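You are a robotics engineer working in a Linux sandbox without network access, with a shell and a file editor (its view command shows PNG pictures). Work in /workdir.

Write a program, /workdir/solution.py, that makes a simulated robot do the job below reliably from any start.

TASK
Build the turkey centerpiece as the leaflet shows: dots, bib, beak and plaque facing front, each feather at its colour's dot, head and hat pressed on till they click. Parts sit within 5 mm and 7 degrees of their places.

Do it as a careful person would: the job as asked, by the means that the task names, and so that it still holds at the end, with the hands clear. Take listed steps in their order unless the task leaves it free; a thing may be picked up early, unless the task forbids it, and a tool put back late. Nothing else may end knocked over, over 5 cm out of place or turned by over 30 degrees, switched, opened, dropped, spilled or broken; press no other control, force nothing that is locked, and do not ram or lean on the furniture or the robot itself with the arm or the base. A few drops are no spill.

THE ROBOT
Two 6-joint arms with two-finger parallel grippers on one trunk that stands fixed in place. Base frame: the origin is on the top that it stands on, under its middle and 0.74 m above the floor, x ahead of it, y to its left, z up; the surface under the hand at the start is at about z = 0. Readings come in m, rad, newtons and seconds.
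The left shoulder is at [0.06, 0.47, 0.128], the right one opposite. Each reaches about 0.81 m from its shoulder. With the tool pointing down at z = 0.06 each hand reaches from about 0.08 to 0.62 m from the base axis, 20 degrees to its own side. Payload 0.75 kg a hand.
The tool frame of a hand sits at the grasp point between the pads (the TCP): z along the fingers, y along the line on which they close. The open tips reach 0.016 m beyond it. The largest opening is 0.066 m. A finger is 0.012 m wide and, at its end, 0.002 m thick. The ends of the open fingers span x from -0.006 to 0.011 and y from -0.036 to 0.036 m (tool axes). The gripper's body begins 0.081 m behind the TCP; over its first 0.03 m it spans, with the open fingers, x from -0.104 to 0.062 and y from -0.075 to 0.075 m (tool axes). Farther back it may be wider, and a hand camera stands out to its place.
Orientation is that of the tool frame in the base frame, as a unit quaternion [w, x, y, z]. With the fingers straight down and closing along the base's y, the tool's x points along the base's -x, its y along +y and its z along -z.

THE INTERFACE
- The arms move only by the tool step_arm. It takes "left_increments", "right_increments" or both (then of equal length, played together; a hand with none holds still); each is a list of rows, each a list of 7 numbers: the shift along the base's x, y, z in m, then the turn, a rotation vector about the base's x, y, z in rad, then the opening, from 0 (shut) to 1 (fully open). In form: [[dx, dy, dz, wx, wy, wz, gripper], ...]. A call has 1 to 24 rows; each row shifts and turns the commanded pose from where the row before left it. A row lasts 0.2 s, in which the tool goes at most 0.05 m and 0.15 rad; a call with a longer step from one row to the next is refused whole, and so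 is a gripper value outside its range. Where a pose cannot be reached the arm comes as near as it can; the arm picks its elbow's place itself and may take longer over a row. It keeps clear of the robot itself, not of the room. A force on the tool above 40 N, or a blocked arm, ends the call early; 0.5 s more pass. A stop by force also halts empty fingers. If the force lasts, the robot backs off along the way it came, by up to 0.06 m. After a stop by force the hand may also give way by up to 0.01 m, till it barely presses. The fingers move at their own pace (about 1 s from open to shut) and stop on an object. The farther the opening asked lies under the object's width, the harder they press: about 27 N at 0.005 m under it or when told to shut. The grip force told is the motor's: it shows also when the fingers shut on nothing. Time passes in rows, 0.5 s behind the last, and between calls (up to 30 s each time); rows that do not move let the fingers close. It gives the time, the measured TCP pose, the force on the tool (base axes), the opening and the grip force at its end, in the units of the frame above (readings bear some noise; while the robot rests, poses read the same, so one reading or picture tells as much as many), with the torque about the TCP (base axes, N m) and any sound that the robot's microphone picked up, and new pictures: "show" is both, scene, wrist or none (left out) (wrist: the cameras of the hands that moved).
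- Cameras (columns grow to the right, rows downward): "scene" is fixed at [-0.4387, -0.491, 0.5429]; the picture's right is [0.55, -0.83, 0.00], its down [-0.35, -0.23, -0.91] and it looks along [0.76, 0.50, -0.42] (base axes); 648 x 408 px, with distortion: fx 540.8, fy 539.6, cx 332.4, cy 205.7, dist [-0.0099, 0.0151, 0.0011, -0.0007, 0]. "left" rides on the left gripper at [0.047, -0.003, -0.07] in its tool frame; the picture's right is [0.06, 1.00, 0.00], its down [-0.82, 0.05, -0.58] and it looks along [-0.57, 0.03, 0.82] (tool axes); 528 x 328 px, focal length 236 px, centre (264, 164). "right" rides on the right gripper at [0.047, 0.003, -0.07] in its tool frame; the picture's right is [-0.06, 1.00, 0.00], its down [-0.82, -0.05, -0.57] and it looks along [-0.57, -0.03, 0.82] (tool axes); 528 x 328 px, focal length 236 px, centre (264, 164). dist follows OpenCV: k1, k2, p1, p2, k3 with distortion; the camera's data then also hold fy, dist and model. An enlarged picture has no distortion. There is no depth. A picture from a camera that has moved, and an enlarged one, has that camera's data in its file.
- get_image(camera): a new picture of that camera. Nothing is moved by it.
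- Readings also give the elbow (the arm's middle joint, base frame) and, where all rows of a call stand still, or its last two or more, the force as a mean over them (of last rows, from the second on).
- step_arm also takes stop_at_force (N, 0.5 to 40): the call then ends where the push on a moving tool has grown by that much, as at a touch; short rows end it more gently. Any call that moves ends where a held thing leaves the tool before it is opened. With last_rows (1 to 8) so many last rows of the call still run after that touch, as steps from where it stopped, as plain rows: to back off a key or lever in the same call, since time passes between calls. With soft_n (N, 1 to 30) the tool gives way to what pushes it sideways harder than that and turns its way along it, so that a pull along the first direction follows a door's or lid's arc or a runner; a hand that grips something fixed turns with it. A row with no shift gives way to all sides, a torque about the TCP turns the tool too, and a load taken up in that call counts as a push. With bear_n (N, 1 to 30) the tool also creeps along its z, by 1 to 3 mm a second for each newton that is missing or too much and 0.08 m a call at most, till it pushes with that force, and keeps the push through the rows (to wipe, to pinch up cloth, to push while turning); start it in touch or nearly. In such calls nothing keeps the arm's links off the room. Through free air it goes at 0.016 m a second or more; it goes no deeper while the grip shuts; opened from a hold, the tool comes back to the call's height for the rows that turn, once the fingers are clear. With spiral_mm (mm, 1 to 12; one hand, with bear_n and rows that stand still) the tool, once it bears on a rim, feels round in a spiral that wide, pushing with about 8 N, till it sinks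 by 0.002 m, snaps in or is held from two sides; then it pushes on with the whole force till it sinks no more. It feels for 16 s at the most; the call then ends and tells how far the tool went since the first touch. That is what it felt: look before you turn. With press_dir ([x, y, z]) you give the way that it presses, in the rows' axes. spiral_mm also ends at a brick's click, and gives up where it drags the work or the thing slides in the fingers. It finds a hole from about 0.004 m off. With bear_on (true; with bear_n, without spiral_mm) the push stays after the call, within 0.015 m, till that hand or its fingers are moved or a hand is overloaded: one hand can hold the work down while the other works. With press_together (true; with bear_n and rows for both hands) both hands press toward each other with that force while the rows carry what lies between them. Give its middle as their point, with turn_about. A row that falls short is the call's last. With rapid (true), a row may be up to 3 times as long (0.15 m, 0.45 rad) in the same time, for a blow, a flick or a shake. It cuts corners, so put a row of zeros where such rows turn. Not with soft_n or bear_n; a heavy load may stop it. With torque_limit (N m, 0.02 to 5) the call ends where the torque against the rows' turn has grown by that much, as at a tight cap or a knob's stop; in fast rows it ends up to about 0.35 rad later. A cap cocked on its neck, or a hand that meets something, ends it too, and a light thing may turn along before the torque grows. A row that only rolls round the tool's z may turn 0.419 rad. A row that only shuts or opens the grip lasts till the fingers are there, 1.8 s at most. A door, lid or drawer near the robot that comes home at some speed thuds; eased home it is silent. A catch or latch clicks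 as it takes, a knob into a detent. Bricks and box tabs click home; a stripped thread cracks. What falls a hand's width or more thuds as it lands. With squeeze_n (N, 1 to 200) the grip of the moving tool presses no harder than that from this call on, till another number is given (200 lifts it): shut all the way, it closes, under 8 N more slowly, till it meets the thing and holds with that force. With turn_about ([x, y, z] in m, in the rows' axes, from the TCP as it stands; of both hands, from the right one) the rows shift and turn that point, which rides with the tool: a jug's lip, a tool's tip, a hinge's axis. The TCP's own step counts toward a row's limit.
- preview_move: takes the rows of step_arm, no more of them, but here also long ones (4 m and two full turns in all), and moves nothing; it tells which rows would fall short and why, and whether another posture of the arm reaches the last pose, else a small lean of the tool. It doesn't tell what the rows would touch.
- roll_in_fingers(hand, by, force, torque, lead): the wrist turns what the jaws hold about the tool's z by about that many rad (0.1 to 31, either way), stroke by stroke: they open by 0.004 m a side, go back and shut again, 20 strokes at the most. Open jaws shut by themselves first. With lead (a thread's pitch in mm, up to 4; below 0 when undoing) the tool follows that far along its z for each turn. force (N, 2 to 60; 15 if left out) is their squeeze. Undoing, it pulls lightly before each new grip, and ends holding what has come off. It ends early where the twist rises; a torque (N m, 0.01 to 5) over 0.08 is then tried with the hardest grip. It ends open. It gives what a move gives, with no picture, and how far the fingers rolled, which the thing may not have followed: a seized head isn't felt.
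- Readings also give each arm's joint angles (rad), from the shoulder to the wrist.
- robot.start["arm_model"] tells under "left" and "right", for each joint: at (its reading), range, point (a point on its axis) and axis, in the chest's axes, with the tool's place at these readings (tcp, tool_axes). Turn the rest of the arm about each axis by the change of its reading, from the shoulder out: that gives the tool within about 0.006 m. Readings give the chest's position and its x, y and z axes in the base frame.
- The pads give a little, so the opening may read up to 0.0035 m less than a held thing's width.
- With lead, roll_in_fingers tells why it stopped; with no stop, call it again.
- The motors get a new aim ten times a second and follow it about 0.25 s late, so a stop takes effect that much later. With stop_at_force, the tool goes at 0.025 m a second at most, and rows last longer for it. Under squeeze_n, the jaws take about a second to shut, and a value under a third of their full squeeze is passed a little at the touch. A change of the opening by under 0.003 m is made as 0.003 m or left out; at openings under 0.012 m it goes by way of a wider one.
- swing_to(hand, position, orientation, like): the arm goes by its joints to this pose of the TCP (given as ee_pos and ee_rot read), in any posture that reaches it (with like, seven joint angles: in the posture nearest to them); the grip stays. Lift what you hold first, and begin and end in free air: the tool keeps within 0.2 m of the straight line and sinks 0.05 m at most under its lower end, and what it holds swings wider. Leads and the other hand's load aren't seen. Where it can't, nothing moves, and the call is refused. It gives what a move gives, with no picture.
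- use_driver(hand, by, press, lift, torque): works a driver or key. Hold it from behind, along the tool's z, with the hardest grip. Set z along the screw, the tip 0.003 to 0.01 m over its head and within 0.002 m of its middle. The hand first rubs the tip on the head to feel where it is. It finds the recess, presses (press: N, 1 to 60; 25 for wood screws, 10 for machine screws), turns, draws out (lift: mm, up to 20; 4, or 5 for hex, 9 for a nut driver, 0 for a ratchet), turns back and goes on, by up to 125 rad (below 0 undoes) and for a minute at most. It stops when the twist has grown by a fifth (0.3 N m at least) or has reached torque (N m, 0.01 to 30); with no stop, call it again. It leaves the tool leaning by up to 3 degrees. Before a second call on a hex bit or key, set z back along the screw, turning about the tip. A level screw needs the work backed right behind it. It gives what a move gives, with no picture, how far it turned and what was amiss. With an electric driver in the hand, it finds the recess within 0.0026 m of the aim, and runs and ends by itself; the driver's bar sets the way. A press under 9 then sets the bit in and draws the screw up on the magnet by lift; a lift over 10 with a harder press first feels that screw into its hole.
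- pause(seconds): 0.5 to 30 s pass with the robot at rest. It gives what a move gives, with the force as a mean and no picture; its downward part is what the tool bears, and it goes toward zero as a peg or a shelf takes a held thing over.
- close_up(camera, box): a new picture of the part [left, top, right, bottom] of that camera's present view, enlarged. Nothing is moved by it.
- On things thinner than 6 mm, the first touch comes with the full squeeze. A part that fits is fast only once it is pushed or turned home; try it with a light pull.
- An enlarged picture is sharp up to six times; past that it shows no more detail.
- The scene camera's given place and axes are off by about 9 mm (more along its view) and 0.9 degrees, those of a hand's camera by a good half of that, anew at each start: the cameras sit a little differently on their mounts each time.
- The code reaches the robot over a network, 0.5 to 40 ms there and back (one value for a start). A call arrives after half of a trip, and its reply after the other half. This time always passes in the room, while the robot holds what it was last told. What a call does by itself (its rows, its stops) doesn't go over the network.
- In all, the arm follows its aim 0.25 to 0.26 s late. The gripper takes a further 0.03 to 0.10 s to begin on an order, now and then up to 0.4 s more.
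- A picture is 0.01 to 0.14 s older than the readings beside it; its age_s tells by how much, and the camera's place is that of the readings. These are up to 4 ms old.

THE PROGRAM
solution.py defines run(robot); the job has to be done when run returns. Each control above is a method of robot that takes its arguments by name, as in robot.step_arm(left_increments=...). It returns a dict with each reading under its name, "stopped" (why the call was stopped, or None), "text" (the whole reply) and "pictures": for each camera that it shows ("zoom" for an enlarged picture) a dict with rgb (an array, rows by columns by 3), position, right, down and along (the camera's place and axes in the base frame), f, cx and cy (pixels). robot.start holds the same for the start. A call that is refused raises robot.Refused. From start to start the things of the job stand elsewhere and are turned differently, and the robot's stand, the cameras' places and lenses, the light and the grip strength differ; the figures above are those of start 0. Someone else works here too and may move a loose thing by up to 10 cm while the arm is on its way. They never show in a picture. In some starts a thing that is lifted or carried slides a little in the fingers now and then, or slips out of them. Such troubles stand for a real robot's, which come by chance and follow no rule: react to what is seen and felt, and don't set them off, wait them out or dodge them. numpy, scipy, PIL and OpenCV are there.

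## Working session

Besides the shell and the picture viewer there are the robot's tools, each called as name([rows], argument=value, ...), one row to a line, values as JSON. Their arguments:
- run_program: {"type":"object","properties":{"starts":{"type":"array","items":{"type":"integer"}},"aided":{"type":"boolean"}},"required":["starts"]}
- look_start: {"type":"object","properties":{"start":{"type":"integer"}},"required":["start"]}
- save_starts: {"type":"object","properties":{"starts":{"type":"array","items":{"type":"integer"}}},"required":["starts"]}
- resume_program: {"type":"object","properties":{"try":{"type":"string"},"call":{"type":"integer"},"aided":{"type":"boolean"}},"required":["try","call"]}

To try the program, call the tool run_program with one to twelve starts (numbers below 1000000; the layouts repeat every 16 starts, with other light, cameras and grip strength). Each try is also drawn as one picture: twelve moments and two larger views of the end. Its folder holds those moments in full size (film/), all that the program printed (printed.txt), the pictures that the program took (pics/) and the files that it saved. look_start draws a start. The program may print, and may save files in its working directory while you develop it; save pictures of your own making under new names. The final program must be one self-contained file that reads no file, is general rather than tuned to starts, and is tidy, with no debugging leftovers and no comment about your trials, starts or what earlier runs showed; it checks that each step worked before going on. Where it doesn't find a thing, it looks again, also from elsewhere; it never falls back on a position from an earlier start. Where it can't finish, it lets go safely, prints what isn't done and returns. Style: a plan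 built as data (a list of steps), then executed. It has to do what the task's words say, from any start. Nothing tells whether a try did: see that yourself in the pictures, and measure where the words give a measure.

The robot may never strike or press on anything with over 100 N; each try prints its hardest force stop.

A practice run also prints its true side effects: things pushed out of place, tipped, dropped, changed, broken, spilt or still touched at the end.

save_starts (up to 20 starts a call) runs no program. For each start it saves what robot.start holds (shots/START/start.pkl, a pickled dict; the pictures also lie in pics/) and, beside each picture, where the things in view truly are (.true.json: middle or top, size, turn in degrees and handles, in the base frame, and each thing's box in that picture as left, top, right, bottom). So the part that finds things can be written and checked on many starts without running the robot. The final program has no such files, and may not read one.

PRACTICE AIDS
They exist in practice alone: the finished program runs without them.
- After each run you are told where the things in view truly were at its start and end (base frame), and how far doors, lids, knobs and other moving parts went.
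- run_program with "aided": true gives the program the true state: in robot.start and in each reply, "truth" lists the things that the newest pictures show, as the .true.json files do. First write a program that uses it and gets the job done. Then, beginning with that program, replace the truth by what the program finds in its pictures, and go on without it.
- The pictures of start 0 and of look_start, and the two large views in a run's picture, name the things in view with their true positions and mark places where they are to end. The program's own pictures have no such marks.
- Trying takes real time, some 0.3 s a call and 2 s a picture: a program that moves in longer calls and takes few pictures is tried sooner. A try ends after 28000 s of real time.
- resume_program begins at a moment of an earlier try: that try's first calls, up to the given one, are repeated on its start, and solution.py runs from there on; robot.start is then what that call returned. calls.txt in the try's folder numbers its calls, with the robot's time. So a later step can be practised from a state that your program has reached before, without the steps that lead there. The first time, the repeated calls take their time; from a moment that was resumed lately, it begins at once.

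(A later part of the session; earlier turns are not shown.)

```bash
cd /workdir && ls && ls src dev runs && cat src/10_geometry.py src/20_solids.py
```

```text
dev
mont.py
pics
runs
shots
show_layouts.py
solution.py
src
start0
dev:
a1.py
a2.py
a3.py
a4.py
a5.py
a6.py
a7.py
a8.py
cal004.pkl
core.py
e1.py
e2.py
e3.py
kin0.py
ld.py
res.pkl
shapefit.py
shapes0.py

runs:
002_start0
003_start7
004_start10
005_start0
006_start0
007_start1
007_start13

src:
10_geometry.py
20_solids.py
40_vision.py
import itertools
from dataclasses import dataclass, field

import cv2
import numpy as np
from scipy.spatial import ConvexHull
from scipy.spatial.transform import Rotation

MM = 0.001
DEG = np.pi / 180
EX, EY, EZ = np.eye(3)


# ---------------------------------------------------------------- poses (4 x 4 matrices)

def unit(v):
    return v / np.maximum(np.linalg.norm(v, axis=-1, keepdims=True), 1e-12)


def shift(x=0.0, y=0.0, z=0.0):
    pose = np.eye(4)
    pose[:3, 3] = x, y, z
    return pose


def turn(axis, angle):
    pose = np.eye(4)
    pose[:3, :3] = cv2.Rodrigues(np.asarray(axis, float) * angle)[0]
    return pose


def frame(rotation, origin):
    pose = shift(*origin)
    pose[:3, :3] = rotation
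    return pose


def inverse(pose):
    return frame(pose[:3, :3].T, -pose[:3, :3].T @ pose[:3, 3])


def carry(pose, points):
    return np.asarray(points) @ pose[:3, :3].T + pose[:3, 3]


def nudge(pose, step):
    """The pose shifted by step[:3] and turned about its own origin by step[3:], in outer axes."""
    return frame(cv2.Rodrigues(np.array(step[3:], float))[0] @ pose[:3, :3], pose[:3, 3] + step[:3])


def offset(pose, other):
    """The step that nudges pose into other."""
    spin = Rotation.from_matrix(other[:3, :3] @ pose[:3, :3].T).as_rotvec()
    return np.r_[other[:3, 3] - pose[:3, 3], spin]


def apart(pose, other):
    """Distance and angle between two poses."""
    step = offset(pose, other)
    return np.linalg.norm(step[:3]), np.linalg.norm(step[3:])


def heading(pose):
    return np.arctan2(pose[1, 0], pose[0, 0])


def spread(place, angle, axes=np.eye(3)):
    """Covariance of a step, from standard deviations along and about the given axes."""
    both = np.kron(np.eye(2), axes)
    sigma = np.r_[np.broadcast_to(place, 3), np.broadcast_to(angle, 3)]
    return both @ np.diag(sigma ** 2) @ both.T


def lever(arm):
    """Maps a step about one point to the same step about a point that lies arm away from it."""
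    matrix = np.eye(6)
    matrix[:3, 3:] = np.cross(np.eye(3), arm).T
    return matrix


# ---------------------------------------------------------------- shapes made of convex solids

class Solid:
    """A convex piece of one paint."""

    def __init__(self, points, paint, outlined=True):
        self.points, self.paint, self.outlined = np.asarray(points, float), paint, outlined
        self.planes = np.unique(ConvexHull(self.points).equations.round(7), axis=0)
        self.centre = (self.points.max(0) + self.points.min(0)) / 2
        self.radius = np.linalg.norm(self.points - self.centre, axis=1).max()

    def hit(self, eye, rays):
        """Distance along each unit ray at which it enters the solid; infinite where it misses."""
        depth = np.full(len(rays), np.inf)
        to_centre = self.centre - eye
        near = np.nonzero(to_centre @ to_centre - (rays @ to_centre) ** 2 < self.radius ** 2)[0]
        if len(near):
            slope = rays[near] @ self.planes[:, :3].T
            cut = -(self.planes[:, :3] @ eye + self.planes[:, 3]) / np.where(slope == 0, 1e-12, slope)
            enter = np.where(slope < 0, cut, -np.inf).max(1)
            leave = np.where(slope >= 0, cut, np.inf).min(1)
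            depth[near] = np.where((enter < leave) & (enter > 0), enter, np.inf)
        return depth

    def distance(self, points):
        """Signed distance of points from the solid (a lower bound beyond its corners)."""
        return (points @ self.planes[:, :3].T + self.planes[:, 3]).max(1)


@dataclass
class Mark:
    """A closed line on a surface (a hole's rim, a painted patch), anticlockwise seen from outside."""
    points: np.ndarray
    inner: str
    outer: str
    hole: bool = False
    facing: np.ndarray = field(init=False)

    def __post_init__(self):
        self.facing = unit(np.cross(self.points, np.roll(self.points, -1, 0)).sum(0))


class Shape:
    def __init__(self, solids, marks=(), creases=()):
        """creases: sharp edges as (end, other end, one face's normal, the other's, paint)."""
        self.solids, self.marks, self.creases = list(solids), list(marks), list(creases)
        self.points = np.vstack([solid.points for solid in self.solids])


def box(x, y, z):
    return np.array(list(itertools.product(x, y, z)), float)


def oblong(half_x, half_y, y=0.0, z=0.0):
    return np.array([[-half_x, y - half_y, z], [half_x, y - half_y, z],
                     [half_x, y + half_y, z], [-half_x, y + half_y, z]])


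def ring(radius, z=0.0, count=24):
    angle = np.arange(count) * 2 * np.pi / count
    return np.c_[radius * np.cos(angle), radius * np.sin(angle), np.full(count, z)]


def lathe(profile, count=24):
    return np.vstack([ring(radius, z, count) for radius, z in profile])


def ellipsoid(centre, radii, count=20):
    angle = np.linspace(0.06, np.pi - 0.06, count // 2 + 2)
    return lathe(zip(np.sin(angle), np.cos(angle)), count) * radii + centre


def slab(outline, half):
    """An outline in the x-z plane, made thick along y."""
    return np.array([[x, y, z] for y in (-half, half) for x, z in outline])


def box_creases(x, y, z, paint):
    found = []
    for along in range(3):
        a, b = (along + 1) % 3, (along + 2) % 3
        for i, j in itertools.product((0, 1), repeat=2):
            ends = np.zeros((2, 3))
            ends[:, along], ends[:, a], ends[:, b] = (x, y, z)[along], (x, y, z)[a][i], (x, y, z)[b][j]
            found.append((*ends, np.eye(3)[a] * (2 * i - 1), np.eye(3)[b] * (2 * j - 1), paint))
    return found


def slab_creases(outline, half, paint):
    """The rims of both faces of a slab whose outline runs anticlockwise in x, z."""
    found = []
    for (x0, z0), (x1, z1) in zip(outline, np.roll(outline, -1, 0)):
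        side = unit(np.array([z1 - z0, 0, x0 - x1]))
        for sign in (-1, 1):
            ends = np.array([[x0, sign * half, z0], [x1, sign * half, z1]])
            found.append((*ends, side, sign * EY, paint))
    return found
```

```bash
cd /workdir && cat src/40_vision.py && cat dev/core.py dev/shapes0.py dev/kin0.py dev/ld.py
```

```text
# ---------------------------------------------------------------- fitting shapes to pictures

class View:
    """One picture, with its camera's pose and the gains that make its colours neutral."""

    def __init__(self, picture, camera, gains):
        self.camera = camera
        self.rgb = picture["rgb"].astype(np.float32) * np.float32(gains) / 255
        self.focal = picture["f"]
        self.centre = np.array([picture["cx"], picture["cy"]]) - 0.5
        self.size = np.array(self.rgb.shape[1::-1])
        self.blurred = {}

    def project(self, points):
        local = (points - self.camera[:3, 3]) @ self.camera[:3, :3]
        depth = np.maximum(local[..., 2:], 0.002)
        return local[..., :2] / depth * self.focal + self.centre, local[..., 2]

    def rays(self, pixels):
        local = np.c_[(pixels - self.centre) / self.focal, np.ones(len(pixels))]
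        return unit(local) @ self.camera[:3, :3].T

    def shows(self, pixels, margin=2):
        return np.all((pixels >= margin) & (pixels <= self.size - 1 - margin), axis=-1)

    def colours(self, pixels, blur=0.6):
        """Colours at an array of pixel places (rows x columns x 2)."""
        blur = round(blur, 1)
        if blur not in self.blurred:
            self.blurred[blur] = cv2.GaussianBlur(self.rgb, (0, 0), blur)
        return cv2.remap(self.blurred[blur], pixels.astype(np.float32), None, cv2.INTER_LINEAR,
                         borderMode=cv2.BORDER_REPLICATE)


def tone(rgb):
    """Brightness and two colour coordinates that shading leaves nearly unchanged."""
    red, green, blue = np.moveaxis(rgb, -1, 0)
    total = red + green + blue + 0.05
    return np.stack([np.log(total / 3), (red - green) / total, (green - blue) / total], -1)


def likeness(tones, paint):
    """How much each tone looks like the paint, from 0 to 1."""
    mean, weights = PAINTS[paint]
    miss = (tones - mean) @ weights
    return 1 / (1 + ((miss * miss).sum(-1) / 12) ** 2)


def trace(view, pixels, things):
    """Depth and solid that each pixel sees among things, a list of (shape, pose)."""
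    rays = view.rays(pixels)
    depth, seen = np.full(len(rays), np.inf), np.full(len(rays), None)
    for shape, pose in things:
        eye, local = carry(inverse(pose), view.camera[:3, 3]), rays @ pose[:3, :3]
        for solid in shape.solids:
            here = solid.hit(eye, local)
            nearer = here < depth
            depth[nearer], seen[nearer] = here[nearer], solid
    return depth, seen


def edge_segments(view, shape, pose):
    """Stretches of edge that face the camera: (end, other end, solid, inner paint, outer paint, hole).
    Walking along one in the picture, its inner side lies to the right."""
    eye = carry(inverse(pose), view.camera[:3, 3])
    found = []
    for solid in shape.solids:
        if solid.outlined:
            pixels, depth = view.project(carry(pose, solid.points))
            loop = cv2.convexHull(pixels.astype(np.float32), returnPoints=False).ravel()
            found += [(solid.points[a], solid.points[b], solid, solid.paint, None, False)
                      for a, b in zip(loop, np.roll(loop, -1)) if min(depth[a], depth[b]) > 0.01]
    for mark in shape.marks:
        if unit(eye - mark.points.mean(0)) @ mark.facing > 0.2:
            found += [(b, a, None, mark.inner, mark.outer, mark.hole)
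                      for a, b in zip(mark.points, np.roll(mark.points, -1, 0))]
    for a, b, one, other, paint in shape.creases:
        towards = unit(eye - a)
        if min(towards @ one, towards @ other) > 0.15:
            found.append((a, b, None, paint, paint, False))
    return found


@dataclass
class Edges:
    """Visible edge points of a shape, with the paints expected on both sides of each."""
    points: np.ndarray
    pixels: np.ndarray
    normals: np.ndarray
    inner: np.ndarray
    outer: np.ndarray
    hole: np.ndarray


def visible_edges(view, shape, pose, others, count=400):
    segments = edge_segments(view, shape, pose)
    if not segments:
        return None
    start, end, solid, inner, outer, hole = (np.array(column) for column in zip(*segments))
    start, end = carry(pose, start), carry(pose, end)
    first, last = view.project(start)[0], view.project(end)[0]
    reach = np.cumsum(np.minimum(np.linalg.norm(last - first, axis=1), 1000))
    along = np.arange(0.5, reach[-1], np.clip(reach[-1] / count, 1.5, 6))
    which = np.searchsorted(reach, along)
    part = (reach[which] - along) / np.diff(reach, prepend=0)[which]
    points = end[which] + part[:, None] * (start - end)[which]
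    pixels, depth = view.project(points)
    keep = view.shows(pixels) & (depth > 0.01)
    which, points, pixels = which[keep], points[keep], pixels[keep]
    normals = unit(last - first)[which] @ np.array([[0, -1], [1, 0]])
    things = [(shape, pose), *others]
    distance = np.linalg.norm(points - view.camera[:3, 3], axis=1)
    depth_in, seen_in = trace(view, pixels - 0.7 * normals, things)
    depth_out, seen_out = trace(view, pixels + 2.0 * normals, things)
    drawn = np.equal(solid[which], None)
    slack = 2 * MM + 10 * distance / view.focal
    keep = np.where(drawn, np.minimum(depth_in, depth_out) > distance - slack,
                    (seen_in == solid[which]) & (depth_out > distance - 0.5 * MM))
    behind = np.array(["any" if seen is None else seen.paint for seen in seen_out], object)
    outer = np.where(drawn, outer[which], behind)
    if keep.sum() < 8:
        return None
    return Edges(points[keep], pixels[keep], normals[keep], inner[which][keep], outer[keep], hole[which][keep])


def edge_evidence(view, edges, across):
    """How much each place across each edge point (offsets in pixels) looks like that edge, 0 to 1."""
    step = across[1] - across[0]
    side = max(1, int(round(2.0 / step)))
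    wide = np.r_[across[0] - step * np.arange(side, 0, -1), across, across[-1] + step * np.arange(1, side + 1)]
    places = edges.pixels[:, None] + wide[:, None] * edges.normals[:, None]
    tangent = edges.normals[:, None, ::-1] * [1, -1]
    rgb = sum(view.colours(places + k * tangent, max(0.6, 0.5 * step)) for k in (-1.2, 0, 1.2)) / 3
    change = np.gradient(np.log(rgb + 0.08), axis=1)[:, side:-side] / min(step, 1.0)
    strength = np.linalg.norm(change, axis=2)
    tones = tone(rgb)
    before, after = tones[:, :-2 * side], tones[:, 2 * side:]
    fits = np.zeros_like(strength)
    for inner, outer in set(zip(edges.inner, edges.outer)):
        rows = (edges.inner == inner) & (edges.outer == outer)
        if outer == inner:
            beyond = 0.6 * likeness(after[rows], inner)
        elif outer == "any":
            beyond = 1 - 0.8 * likeness(after[rows], inner)
        else:
            beyond = 0.15 + 0.85 * likeness(after[rows], outer)
        fits[rows] = likeness(before[rows], inner) * beyond
    fits[edges.hole] *= np.where(change[edges.hole].sum(2) > 0, 1.4, 0.1)
    peak = cv2.dilate(strength, np.ones((1, 2 * side + 1), np.uint8))
    crest = (strength / (peak + 1e-6)) ** 4
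    return fits * crest * peak ** 2 / (peak ** 2 + 0.035 ** 2) * view.shows(places[:, side:-side], 1)


def edge_motion(view, edges, pose):
    """How far each edge point moves across its edge, in pixels, per unit of a step of the pose."""
    axes = view.camera[:3, :3]
    local = (edges.points - view.camera[:3, 3]) @ axes
    outward = np.c_[edges.normals, -(edges.normals * local[:, :2]).sum(1) / local[:, 2]]
    slide = view.focal / local[:, 2:] * outward @ axes.T
    return np.c_[slide, np.cross(edges.points - pose[:3, 3], slide)]


def best_guess(motion, evidence, across, cov, random):
    """Random search for the step that lays most edge points on evidence."""
    rows = np.arange(len(motion))[:: max(1, len(motion) // 200)]
    motion, evidence, step = motion[rows], evidence[rows].astype(np.float32), across[1] - across[0]
    root = np.linalg.cholesky(cov)
    seeds, width = np.zeros((1, 6)), 1.0
    for count, soft in ((4000, 2.0), (2000, 1.4), (1500, 1.0), (1000, 0.7)):
        trials = np.r_[seeds, seeds[random.integers(len(seeds), size=count)] + width * random.normal(size=(count, 6))]
        smooth = cv2.GaussianBlur(evidence, (0, 1), soft) * soft
        smooth[:, [0, -1]] = 0
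        index = np.clip(np.rint((trials @ root.T @ motion.T - across[0]) / step), 0, len(across) - 1).astype(int)
        score = smooth[np.arange(len(rows)), index].mean(1) * (1 - 0.006 * (trials ** 2).sum(1))
        seeds, width = trials[np.argsort(-score)[:25]], width * 0.4
    return root @ seeds[0]


@dataclass
class Fit:
    pose: np.ndarray
    cov: np.ndarray
    support: float = 0.0
    count: int = 0


def fit(view, shape, pose, cov, others=(), rounds=4):
    """The pose near the expected one at which the shape's edges lie on those in the picture.
    Its support is the share of the visible edge that the picture bears out."""
    expected, prior = pose, np.linalg.inv(cov)
    result, reach = Fit(pose, cov), None
    for stage in range(rounds):
        edges = visible_edges(view, shape, pose, others)
        if edges is None:
            return Fit(expected, cov)
        motion = edge_motion(view, edges, pose)
        scale = view.focal / np.linalg.norm(edges.points - view.camera[:3, 3], axis=1).mean()
        noise = np.hypot(0.6, 0.15 * MM * scale)
        if reach is None:
            reach = min(3 * np.sqrt(((motion @ cov) * motion).sum(1)).mean(), 90)
        reach = max(reach, 4 * noise, 4)
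        across = np.linspace(-reach, reach, 61 if reach > 15 else 41)
        evidence = edge_evidence(view, edges, across)
        step = np.zeros(6)
        if stage == 0 and reach > 5 * noise:
            step = best_guess(motion, evidence, across, cov, np.random.default_rng(0))
        drift = offset(expected, pose)
        for width in np.maximum(np.array([0.2, 0.14, 0.1, 0.07, 0.05, 0.05]) * reach, 1.5 * noise):
            near = evidence * np.exp(-0.5 * ((across - (motion @ step)[:, None]) / width) ** 2)
            target = (near ** 2 * across).sum(1) / ((near ** 2).sum(1) + 1e-9)
            weight = near.max(1) * min(1.0, 80 / len(motion)) / max(noise, 0.5 * width) ** 2
            information = prior + (motion.T * weight) @ motion
            step = np.linalg.solve(information, (motion.T * weight) @ target - prior @ drift)
        pose = nudge(pose, step)
        result = Fit(pose, np.linalg.inv(information), float(np.minimum(near.max(1) / 0.4, 1).mean()), len(motion))
        reach *= 0.35
    return result
import sys
for f in ['10_geometry','20_solids','40_vision']: exec(compile(open(f'/workdir/src/{f}.py').read(),f,'exec'))
_c=dict(walnut=(125,82,55),beech=(175,128,75),white=(215,205,190),purple=(105,60,135),red=(170,45,45),orange=(205,120,55),yellow=(200,170,50),green=(80,135,65),teal=(45,130,130),pink=(200,125,150),
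 quill=(120,85,50),brown=(125,78,50),foot=(170,100,40),peg=(185,140,85),wing=(85,58,42),cream=(205,192,165),face=(155,98,58),beak=(210,160,55),black=(55,55,53),gold=(150,118,55),pine=(170,135,80),finger=(55,55,53))
PAINTS={k:(tone(np.array(v)/255),np.diag([1/.3,1/.022,1/.022])) for k,v in _c.items()}
def draw(view,things,others=(),im=None,col=(0,255,0),scale=1):
    if im is None: im=cv2.resize(np.clip(view.rgb*255,0,255).astype(np.uint8),None,fx=scale,fy=scale,interpolation=cv2.INTER_CUBIC)
    for i,(s,p) in enumerate(things):
        e=visible_edges(view,s,p,[t for j,t in enumerate(things) if j!=i]+list(others),250)
        if e is not None:
            for u in (e.pixels+.5)*scale-.5: cv2.circle(im,tuple(int(x) for x in np.round(u*16)),10,col,-1,cv2.LINE_AA,4)
    return im
def sheet(ims,out,cols=3,scale=.8,rot=True):
    from PIL import Image
    h=max(i.shape[0] for i in ims);w=max(i.shape[1] for i in ims);rows=(len(ims)+cols-1)//cols;M=np.zeros((h*rows,w*cols,3),np.uint8)
    for k,i in enumerate(ims): M[k//cols*h:k//cols*h+i.shape[0],k%cols*w:k%cols*w+i.shape[1]]=i[::-1,::-1] if rot else i
    Image.fromarray(M).resize((int(M.shape[1]*scale),int(M.shape[0]*scale)),Image.LANCZOS).save(out)
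# parametrised shapes for measuring (mm)
from core import *
COLOURS = ("purple", "red", "orange", "yellow", "green", "teal", "pink")
def plinth(P):
    e=((-105*MM,105*MM),(-82*MM,82*MM),(0,32*MM))
    return Shape([Solid(box(*e),'walnut')],[Mark(oblong(P[a+'x']*MM,P[a+'w']*MM,P[a+'y']*MM,32*MM),'walnut','walnut',True) for a in('f','b','p')],box_creases(*e,'walnut'))
plinth.P=dict(fx=67.5,fw=11,fy=58,bx=18.5,bw=14.5,by=0,px=61.5,pw=7.5,py=-62)
def fan(P):
    R=P['R'];a=np.linspace(0,np.pi,25);o=np.r_[[[R,0]],np.c_[R*np.cos(a),P['zc']+R*np.sin(a)],[[-R,0]]]*MM;h=P['h']*MM
    marks=[]
    for k,c in enumerate(COLOURS):
        F=shift(z=P['zc']*MM)@turn(EY,(k-3)*P['step']*DEG)
        marks.append(Mark(carry(F,oblong(P['sx']*MM,P['sy']*MM,0,P['sr']*MM)),'beech','beech',True))
        marks.append(Mark(carry(F@shift(0,-h,P['dr']*MM)@turn(EX,np.pi/2),ring(P['dot']*MM,0,16)),c,'white'))
    return Shape([Solid(slab(o,h),'beech')],marks,slab_creases(o,h,'beech'))
fan.P=dict(R=66,zc=16,h=9.5,step=21,sx=6.7,sy=5.5,sr=65,dr=53,dot=6)
def feather(P,c='red'):
    side=[(P['x%d'%i],P['z%d'%i]) for i in range(6)];o=np.array(side+[(-x,z) for x,z in side[::-1]])*MM
    return Shape([Solid(slab(o,4*MM),c),Solid(box((-P['q']*MM,P['q']*MM),(-P['qy']*MM,P['qy']*MM),(0,P['z0']*MM)),'quill')],[],slab_creases(o,4*MM,c))
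feather.P=dict(x0=7,z0=24,x1=12,z1=50,x2=16,z2=80,x3=15,z3=98,x4=10,z4=112,x5=4,z5=119,q=5,qy=4)
def body(P):
    prof=[(P['r%d'%i]*MM,P['z%d'%i]*MM) for i in range(7)];e=((-P['fx']*MM,P['fx']*MM),(-P['fy']*MM,P['fy']*MM),(0,P['fz']*MM))
    s=[Solid(lathe(prof),'brown'),Solid(lathe([(P['nr']*MM,70*MM),(P['nr']*MM,P['nz']*MM)]),'brown'),Solid(box(*e),'foot'),
       Solid(lathe([(P['pr']*MM,80*MM),(P['pr']*MM,(P['pz']-1)*MM),((P['pr']-1)*MM,P['pz']*MM)],12),'peg')]
    s+=[Solid(ellipsoid(np.array([k*P['wx'],P['wy'],P['wz']])*MM,np.array([P['wa'],P['wb'],P['wc']])*MM),'wing') for k in(-1,1)]
    s+=[Solid(ellipsoid(np.array([0,P['by'],P['bz']])*MM,np.array([P['ba'],P['bb'],P['bc']])*MM),'cream')]
    return Shape(s,[Mark(ring(P['nr']*MM,P['nz']*MM),'brown','brown')],box_creases(*e,'foot'))
body.P=dict(r0=13,z0=12,r1=21,z1=22,r2=24,z2=34,r3=23.5,z3=45,r4=20,z4=56,r5=14,z5=67,r6=10,z6=73,fx=17,fy=13,fz=12,nr=9,nz=84,pr=2.5,pz=91,wx=24,wy=2,wz=38,wa=4,wb=14,wc=18,by=-20,bz=36,ba=13,bb=6,bc=16)
def head(P):
    zc=P['zc']*MM
    s=[Solid(ellipsoid([0,0,zc],P['r']*MM,32),'face'),Solid(lathe([(P['cr']*MM,30*MM),(P['cr']*MM,P['cz']*MM)]),'face'),
       Solid(lathe([(P['pr']*MM,35*MM),(P['pr']*MM,(P['pz']-1)*MM),((P['pr']-1)*MM,P['pz']*MM)],12),'peg'),
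       Solid(carry(turn(EX,np.pi/2),np.r_[ring(P['kr']*MM,17*MM,12)+[0,P['kz']*MM,0],ring(.4*MM,P['kl']*MM,6)+[0,P['kt']*MM,0]]),'beak'),
       Solid(ellipsoid(np.array([P['wx'],P['wy'],P['wz']])*MM,np.array([P['wa'],P['wa'],P['wc']])*MM,12),'red')]
    m=[]
    for k in(-1,1):
        F=shift(z=zc)@turn(EZ,k*P['ea']*DEG)@turn(EX,(90-P['ee'])*DEG)
        m+=[Mark(carry(F,ring(P['er']*MM,P['ed']*MM,12)),'white','face'),Mark(carry(F,ring(P['ir']*MM,P['id']*MM,12)),'black','white')]
    return Shape(s,m)
head.P=dict(zc=18,r=19,cr=6,cz=37,pr=2.5,pz=43,kr=4,kz=18,kl=29,kt=17,wx=2,wy=-18,wz=9,wa=3,wc=6,ea=22,ee=17,er=4.2,ed=18.8,ir=2.2,id=19.5)
def hat(P):
    s=[Solid(lathe([(P['R']*MM,0),(P['R']*MM,P['bz']*MM)],32),'black'),Solid(lathe([(P['r0']*MM,2*MM),(P['r1']*MM,P['z']*MM)],32),'black'),Solid(lathe([(P['g0']*MM,P['bz']*MM),(P['g1']*MM,P['gz']*MM)],32),'gold')]
    return Shape(s)
hat.P=dict(R=21,bz=3,r0=13,r1=11,z=27,g0=13.3,g1=12.8,gz=8)
def plaque(P):
    e=((-60*MM,60*MM),(-6*MM,6*MM),(0,36*MM));return Shape([Solid(box(*e),'cream')],[],box_creases(*e,'cream'))
plaque.P={}
def holder(P):
    e=((-118*MM,118*MM),(-65*MM,65*MM),(0,26*MM));return Shape([Solid(box(*e),'pine')],[],box_creases(*e,'pine'))
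holder.P={}
import numpy as np, pickle
from scipy.spatial.transform import Rotation as Rot
def Rv(v): return Rot.from_rotvec(np.asarray(v,float)).as_matrix()
def rv(R): return Rot.from_matrix(R).as_rotvec()
def Rx(a): return Rv([a,0,0])
def Ry(a): return Rv([0,a,0])
def Rz(a): return Rv([0,0,a])
def qR(q): return Rot.from_quat([q[1],q[2],q[3],q[0]]).as_matrix()
def Rq(R):
    x,y,z,w=Rot.from_matrix(R).as_quat(); return [float(w),float(x),float(y),float(z)]
def T(R=np.eye(3),p=(0,0,0)):
    M=np.eye(4);M[:3,:3]=R;M[:3,3]=p;return M
def inv(M): return T(M[:3,:3].T,-M[:3,:3].T@M[:3,3])
DOWN=np.diag([-1.,1,-1])
SH={'left':np.array([.06,.47,.128]),'right':np.array([.06,-.47,.128])}
SG={'left':-1,'right':1}
LU=np.hypot(.3,.05955);AU=np.arctan2(.05955,.3);LF=.3;LT=.1997
def fk(h,q):
    s=SG[h];R=Rz(s*q[0]);p=SH[h]+R@Ry(q[1]+AU)@[0,0,LU]
    R=R@Ry(q[1]+q[3]);p=p+R@[0,0,LF]
    R=R@Rz(s*q[4])@Ry(q[5])@Rz(s*q[6])
    return T(R,p+R@[0,0,LT])
def ik(h,M):
    s=SG[h];w=M[:3,3]-LT*M[:3,2]-SH[h];az=np.arctan2(w[1],w[0]);r=np.hypot(w[0],w[1]);d=np.linalg.norm(w)
    c=(d*d-LU*LU-LF*LF)/(2*LU*LF)
    if abs(c)>1: return []
    e=np.arccos(c);a=np.arctan2(r,w[2])-np.arctan2(LF*np.sin(e),LU+LF*np.cos(e))
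    q1=a-AU;q3=e+AU;W=(Rz(az)@Ry(q1+q3)).T@M[:3,:3];out=[]
    for k in(1,-1):
        b=k*np.arccos(np.clip(W[2,2],-1,1));a=np.arctan2(k*W[1,2],k*W[0,2]);g=np.arctan2(k*W[2,1],-k*W[2,0])
        out.append(np.array([s*az,q1,0,q3,s*a,b,s*g]))
    return out
class Dev:
    def __init__(s,robot):
        s.r=robot;s.log=[];s.last=robot.start;s.rec('start',{},robot.start)
        s.cmd={h:s.pose(h) for h in SH};s.grip={h:1.0 for h in SH}
    def rec(s,n,a,r):
        d={k:v for k,v in r.items() if k not in('pictures',)}
        d['pictures']={c:{k:v for k,v in p.items() if k!='rgb'} for c,p in r.get('pictures',{}).items()}
        d['cmd']={h:m.copy() for h,m in getattr(s,'cmd',{}).items()}
        s.log.append((n,a,d))
    def call(s,n,**a):
        r=getattr(s.r,n)(**a);s.rec(n,a,r)
        if 'left_ee_pos' in r: s.last=r
        return r
    def save(s): pickle.dump(s.log,open('log.pkl','wb'))
    def pose(s,h): return T(qR(s.last[h+'_ee_rot']),s.last[h+'_ee_pos'])
    def q(s,h): return np.array(s.last[h+'_joint angles'])
    def go(s,h,M,g=None,v=.03,w=.1,hold=0,**kw):
        if g is not None: s.grip[h]=g
        C=s.cmd[h];d=M[:3,3]-C[:3,3];a=rv(M[:3,:3]@C[:3,:3].T)
        n=max(1,int(np.ceil(max(np.linalg.norm(d)/v,np.linalg.norm(a)/w))))
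        rows=[[*map(float,d/n),*map(float,a/n),s.grip[h]]]*n+[[0,0,0,0,0,0,s.grip[h]]]*hold
        s.cmd[h]=M.copy()
        for i in range(0,len(rows),24):
            r=s.call('step_arm',**{h+'_increments':rows[i:i+24]},**kw)
            if r['stopped']: print('STOP',r['stopped']);break
        return r
    def err(s,h,M=None):
        M=s.cmd[h] if M is None else M;P=s.pose(h)
        return np.round((P[:3,3]-M[:3,3])*1000,1),np.round(np.degrees(rv(P[:3,:3]@M[:3,:3].T)),2)
    def truth(s): return {t['name']:t for t in s.last['truth']}
def look(cam,target,up):
    """tool pose that puts the hand camera at cam looking at target, tool +x roughly along up"""
    z=np.array(target,float)-cam;z/=np.linalg.norm(z);y=np.cross(z,up);y/=np.linalg.norm(y);x=np.cross(y,z)
    R=np.c_[x,y,z]@Ry(np.radians(35));return T(R,np.array(cam)-R@[.047,0,-.07])
def goj(s,h,M,g=None,hold=1):
    if g is not None: s.grip[h]=g
    q0=s.q(h);q1=ik(h,M)[0];n=1
    while True:
        Ms=[fk(h,q0+(q1-q0)*t) for t in np.linspace(0,1,n+1)]
        rows=[[*map(float,b[:3,3]-a[:3,3]),*map(float,rv(b[:3,:3]@a[:3,:3].T)),s.grip[h]] for a,b in zip(Ms,Ms[1:])]
        if all(np.linalg.norm(r[:3])<.04 and np.linalg.norm(r[3:6])<.14 for r in rows): break
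        n+=1
    rows+=[[0,0,0,0,0,0,s.grip[h]]]*hold
    s.cmd[h]=M.copy()
    for i in range(0,len(rows),24):
        r=s.call('step_arm',**{h+'_increments':rows[i:i+24]})
        if r['stopped']: print('STOP',r['stopped']);break
    return r
Dev.goj=goj
import json,glob,pickle,numpy as np,cv2,sys
from PIL import Image
sys.path.insert(0,'/workdir/dev')
from kin0 import *
np.set_printoptions(precision=4,suppress=True,linewidth=200)
def pic(f):
    d=json.load(open(f[:-4]+'.json'));d['rgb']=np.array(Image.open(f).convert('RGB'))
    for k in('position','right','down','along'): d[k]=np.array(d[k])
    return d
def camT(p):
    R=np.c_[p['right'],p['down'],p['along']];u,s,v=np.linalg.svd(R);return T(u@v,p['position'])
def proj(p,C,X):
    Y=(X-C[:3,3])@C[:3,:3];return np.c_[p['f']*Y[:,0]/Y[:,2]+p['cx']-.5,p['f']*Y[:,1]/Y[:,2]+p['cy']-.5]
```

View /workdir/start0/pics/000_scene.png

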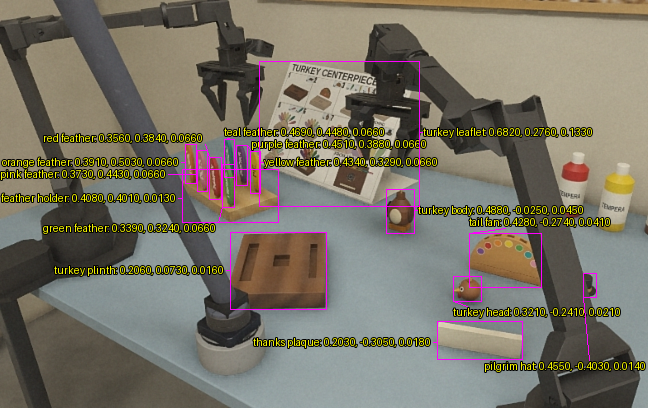

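```bash
cd /workdir && cat dev/shapefit.py dev/a5.py dev/a7.py; ls runs/006_start0/pics | head -100; cat shots/0/pics/*scene*.true.json | head -c 3500
```

```text
import ld,glob,pickle,time
from shapes0 import *
from scipy.spatial import cKDTree
np.set_printoptions(precision=2,suppress=True,linewidth=200)
def allv(S): return np.vstack([S.points]+[m.points for m in S.marks]+[np.array(c[:2]) for c in S.creases])
def views(files,gains=(1,1,1)):
    out=[]
    for f in files:
        p=ld.pic(f);out.append(View(p,ld.camT(p),gains));out[-1].name=f
    return out
def shapefit(build,P,obs,fixed=(),iters=8,sig=(6*MM,1.5*DEG),reach_mm=(2.5,2,1.5,1,1,.7,.7,.7),verbose=True,minsup=.25):
    """obs: list of dict(view,pose,others)"""
    P=dict(P);keys=[k for k in P if k not in fixed];P0=dict(P)
    for it in range(iters):
        S=build(P);V=allv(S);tree=cKDTree(V);dV=[]
        for k in keys:
            Q=dict(P);Q[k]+=.1;dV.append((allv(build(Q))-V)/.1)
        dV=np.array(dV);H=np.eye(len(keys))/3**2;g=np.array([P0[k]-P[k] for k in keys])/3**2;sup=[]
        for o in obs:
            v=o['view'];L=lever(o['pose'][:3,3]-v.camera[:3,3]);cov=o.get('cov',L@spread(*sig)@L.T)
            SS=build(P,o['arg']) if 'arg' in o else S
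            r=fit(v,SS,o['pose'],cov,o.get('others',()));o['fit']=r;sup.append(r.support)
            if r.support<minsup or not keys: continue
            e=visible_edges(v,SS,r.pose,o.get('others',()),900);J=edge_motion(v,e,r.pose)
            scale=v.focal/np.linalg.norm(e.points-v.camera[:3,3],axis=1).mean();R=max(4,reach_mm[min(it,len(reach_mm)-1)]*MM*scale*1.5)
            ac=np.linspace(-R,R,61);ev=edge_evidence(v,e,ac)*np.exp(-.5*(ac/(R/2))**2);w=ev.max(1);t=(ev**4*ac).sum(1)/((ev**4).sum(1)+1e-12)
            seg=edge_segments(v,SS,r.pose);A=np.array([s[0] for s in seg]);B=np.array([s[1] for s in seg]);X=carry(inverse(r.pose),e.points)
            u=np.clip(((X[:,None]-A)*(B-A)).sum(2)/((B-A)**2).sum(1).clip(1e-14),0,1);d=np.linalg.norm(A+u[...,None]*(B-A)-X[:,None],axis=2);j=d.argmin(1);u=u[np.arange(len(j)),j]
            ia,ib=tree.query(A[j])[1],tree.query(B[j])[1]
            dX=(dV[:,ia]*(1-u)[:,None]+dV[:,ib]*u[:,None])@r.pose[:3,:3].T;K=(dX*J[:,:3]).sum(2).T
            w=w*min(1,200/len(w))/np.hypot(.6,.1*MM*scale)**2;pri=np.linalg.inv(cov)
            Hp=(J.T*w)@J+pri;Hk=(K.T*w)@J;gp=(J.T*w)@t-pri@offset(o['pose'],r.pose)
            H+=(K.T*w)@K-Hk@np.linalg.solve(Hp,Hk.T);g+=(K.T*w)@t-Hk@np.linalg.solve(Hp,gp)
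        if keys:
            d=np.linalg.solve(H,g)
            for k,x in zip(keys,d): P[k]=round(P[k]+x,3)
    if verbose:
        print('support',np.array(sup));sd=np.sqrt(np.diag(np.linalg.inv(H))) if keys else []
        print(', '.join('%s=%.2f(%.2f)'%(k,P[k],s) for k,s in zip(keys,sd)))
    return P
def zooms(run,a,b): return sorted(glob.glob(run+'/pics/*zoom.png'))[a:b]
def at(x,y,yaw,z=0): return shift(x,y,z)@turn(EZ,yaw*DEG)
from shapefit import *
R6='runs/006_start0';R5='runs/005_start0';R2='runs/002_start0'
res={};ims=[]
def go(build,files,pose,fixed=(),show=3,extra=[]):
    obs=[dict(view=v,pose=pose) for v in views(files)]+extra
    P=shapefit(build,build.P,obs,fixed);res[build.__name__]=P
    for o in obs[:show]: ims.append(draw(o['view'],[(build(P),o['fit'].pose)])[:328,:528])
go(plinth,zooms(R6,20,24)+zooms(R2,7,8),at(.206,.073,35),extra=[dict(view=v,pose=at(.299,-.017,54)) for v in views(sorted(glob.glob('runs/004_start10/pics/*right.png'))[1:])])
go(fan,zooms(R5,0,4)+zooms(R6,0,4)+zooms(R2,5,6),at(.428,-.274,-85),['R'])
go(head,zooms(R6,4,8)+zooms(R5,7,9)+zooms(R2,6,7)+zooms(R2,17,18),at(.321,-.241,-143)@shift(y=5*MM),['r'])
go(hat,zooms(R6,8,11),at(.455,-.403,0),['R'])
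go(body,zooms(R6,16,20)+zooms(R2,8,9)+zooms(R2,16,17),at(.488,-.025,-89),['pz','z0','z1','z2','z3','z4','z5','z6'])
pickle.dump(res,open('dev/res.pkl','wb'))
sheet(ims,'pics/m1.png')
from shapefit import *
from scipy.optimize import least_squares
import kin0
data=pickle.load(open('dev/cal004.pkl','rb'))
J=[0,1,3,4,5,6]
def grav(h,q):
    # gravity torque direction per joint for a rough mass model
    def U(q):
        s=kin0.SG[h];R=kin0.Rz(s*q[0]);e=R@kin0.Ry(q[1]+kin0.AU)@[0,0,kin0.LU];M=kin0.fk(h,q);w=M[:3,3]-kin0.LT*M[:3,2]-kin0.SH[h]
        g=M[:3,3]-kin0.SH[h]+M[:3,:3]@[-.012,0,-.12]
        return 9.81*(.8*.65*e[2]+.7*(e[2]+w[2])/2+.85*g[2])
    return np.array([-(U(q+1e-4*np.eye(7)[j])-U(q))/1e-4 for j in J])
for h in data:
  for mode in ['off','off+grav','off+grav+base']:
    def res(x,pr=True):
        out=[]
        for q,Cr,Ct,F,Tq in data[h]:
            dq=x[:6].copy()
            if 'grav' in mode: dq+=x[12:18]*grav(h,q)
            q2=q.copy();q2[J]+=dq;M=kin0.fk(h,q);C=kin0.fk(h,q2)@inverse(M)@Cr@nudge(np.eye(4),x[6:12])
            B=nudge(np.eye(4),x[18:24]) if 'base' in mode else shift(.3,0,0)@nudge(np.eye(4),x[18:24]*[1,1,0,0,0,1]*.1)@shift(-.3,0,0)
            e=offset(B@C,Ct);out.append(np.r_[e[:3]/MM,e[3:]/DEG*4])
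        out=np.array(out)
        return np.r_[out.ravel(),x[:6]/.03,x[6:9]/.005,x[9:12]/.01,x[12:18]/.02,x[18:21]/.005,x[21:]/.02] if pr else out
    s=least_squares(res,np.zeros(24));x=s.x;r=res(x,False)
    print(h,mode,'rms mm',r[:,:3].std(0),'deg',r[:,3:].std(0)/4,'\n  dq',x[:6]/DEG,'mount',x[6:9]/MM,x[9:12]/DEG,'grav deg/Nm',x[12:18]/DEG,'base',x[18:21]/MM,x[21:]/DEG)
  print(np.c_[r[:,:3],r[:,3:]/4])
000_left.json
000_left.png
000_right.json
000_right.png
000_scene.json
000_scene.png
009_right.json
009_right.png
010_zoom.json
010_zoom.png
015_right.json
015_right.png
016_zoom.json
016_zoom.png
022_right.json
022_right.png
023_zoom.json
023_zoom.png
029_right.json
029_right.png
030_zoom.json
030_zoom.png
036_right.json
036_right.png
037_zoom.json
037_zoom.png
041_right.json
041_right.png
042_zoom.json
042_zoom.png
047_right.json
047_right.png
048_zoom.json
048_zoom.png
053_right.json
053_right.png
054_zoom.json
054_zoom.png
060_right.json
060_right.png
061_zoom.json
061_zoom.png
065_right.json
065_right.png
066_zoom.json
066_zoom.png
071_right.json
071_right.png
072_zoom.json
072_zoom.png
079_right.json
079_right.png
080_zoom.json
080_zoom.png
084_right.json
084_right.png
085_zoom.json
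085_zoom.png
091_right.json
091_right.png
092_zoom.json
092_zoom.png
098_right.json
098_right.png
099_zoom.json
099_zoom.png
105_right.json
105_right.png
106_zoom.json
106_zoom.png
112_right.json
112_right.png
113_zoom.json
113_zoom.png
117_right.json
117_right.png
118_zoom.json
118_zoom.png
123_right.json
123_right.png
124_zoom.json
124_zoom.png
131_right.json
131_right.png
132_zoom.json
132_zoom.png
138_right.json
138_right.png
139_zoom.json
139_zoom.png
143_right.json
143_right.png
144_zoom.json
144_zoom.png
149_right.json
149_right.png
150_zoom.json
150_zoom.png
154_right.json
154_right.png
{"time_s": 0.0, "things": [{"name": "turkey plinth", "centre": [0.206, 0.073, 0.016], "size": [0.21, 0.164, 0.032], "yaw": 35.0, "tilt": 0, "foot_top_z": [0.0, 0.032], "box": [230, 232, 326, 309]}, {"name": "tail fan", "centre": [0.428, -0.274, 0.041], "size": [0.132, 0.019, 0.082], "yaw": -85.0, "tilt": 0, "foot_top_z": [0.0, 0.082], "box": [469, 233, 541, 287]}, {"name": "purple feather", "centre": [0.451, 0.388, 0.066], "size": [0.032, 0.008, 0.119], "yaw": -106.0, "tilt": 0, "foot_top_z": [0.006, 0.125], "box": [236, 145, 247, 185]}, {"name": "red feather", "centre": [0.356, 0.384, 0.066], "size": [0.032, 0.008, 0.119], "yaw": -106.0, "tilt": 0, "foot_top_z": [0.006, 0.125], "box": [209, 157, 221, 199]}, {"name": "orange feather", "centre": [0.391, 0.503, 0.066], "size": [0.032, 0.008, 0.119], "yaw": -106.0, "tilt": 0, "foot_top_z": [0.006, 0.125], "box": [185, 144, 196, 183]}, {"name": "yellow feather", "centre": [0.434, 0.329, 0.066], "size": [0.032, 0.008, 0.119], "yaw": -106.0, "tilt": 0, "foot_top_z": [0.006, 0.125], "box": [250, 151, 260, 193]}, {"name": "green feather", "centre": [0.339, 0.324, 0.066], "size": [0.032, 0.008, 0.119], "yaw": -106.0, "tilt": 0, "foot_top_z":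 [0.006, 0.125], "box": [222, 164, 234, 207]}, {"name": "teal feather", "centre": [0.469, 0.448, 0.066], "size": [0.032, 0.008, 0.119], "yaw": -106.0, "tilt": 0, "foot_top_z": [0.006, 0.125], "box": [224, 139, 234, 177]}, {"name": "pink feather", "centre": [0.373, 0.443, 0.066], "size": [0.032, 0.008, 0.119], "yaw": -106.0, "tilt": 0, "foot_top_z": [0.006, 0.125], "box": [197, 150, 207, 191]}, {"name": "turkey body", "centre": [0.488, -0.025, 0.045], "size": [0.056, 0.05, 0.091], "yaw": -89.0, "tilt": 0, "foot_top_z": [0.0, 0.091], "box": [386, 189, 414, 233]}, {"name": "thanks plaque", "centre": [0.203, -0.305, 0.018], "size": [0.12, 0.012, 0.036], "yaw": 108.0, "tilt": 0, "foot_top_z": [0.0, 0.036], "box": [437, 321, 522, 359]}, {"name": "turkey head", "centre": [0.321, -0.241, 0.021], "size": [0.038, 0.048, 0.043], "yaw": -143.0, "tilt": 0, "foot_top_z": [0.0, 0.043], "box": [453, 276, 481, 301]}, {"name": "pilgrim hat", "centre": [0.455, -0.403, 0.014], "size": [0.042, 0.042, 0.027], "yaw": 169.0, "tilt": 0, "foot_top_z": [0.0, 0.027], "box": [583, 273, 596, 297]}, {"name": "feather holder", "centre": [0.408, 0.401, 0.013], "size": [0.236, 0.13, 0.026], "yaw": -106.0, "tilt": 0, "foot_top_z": [0.0, 0.026], "box": [182, 169, 278, 222]}, {"name": "turkey leaflet", "centre": [0.682, 0.276, 0.133], "size": [0.42, 0.193, 0.265], "yaw": -99.0, "tilt": 0, "foot_top_z": [0.0, 0.265], "box": [259, 61, 419, 206]}]}
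```

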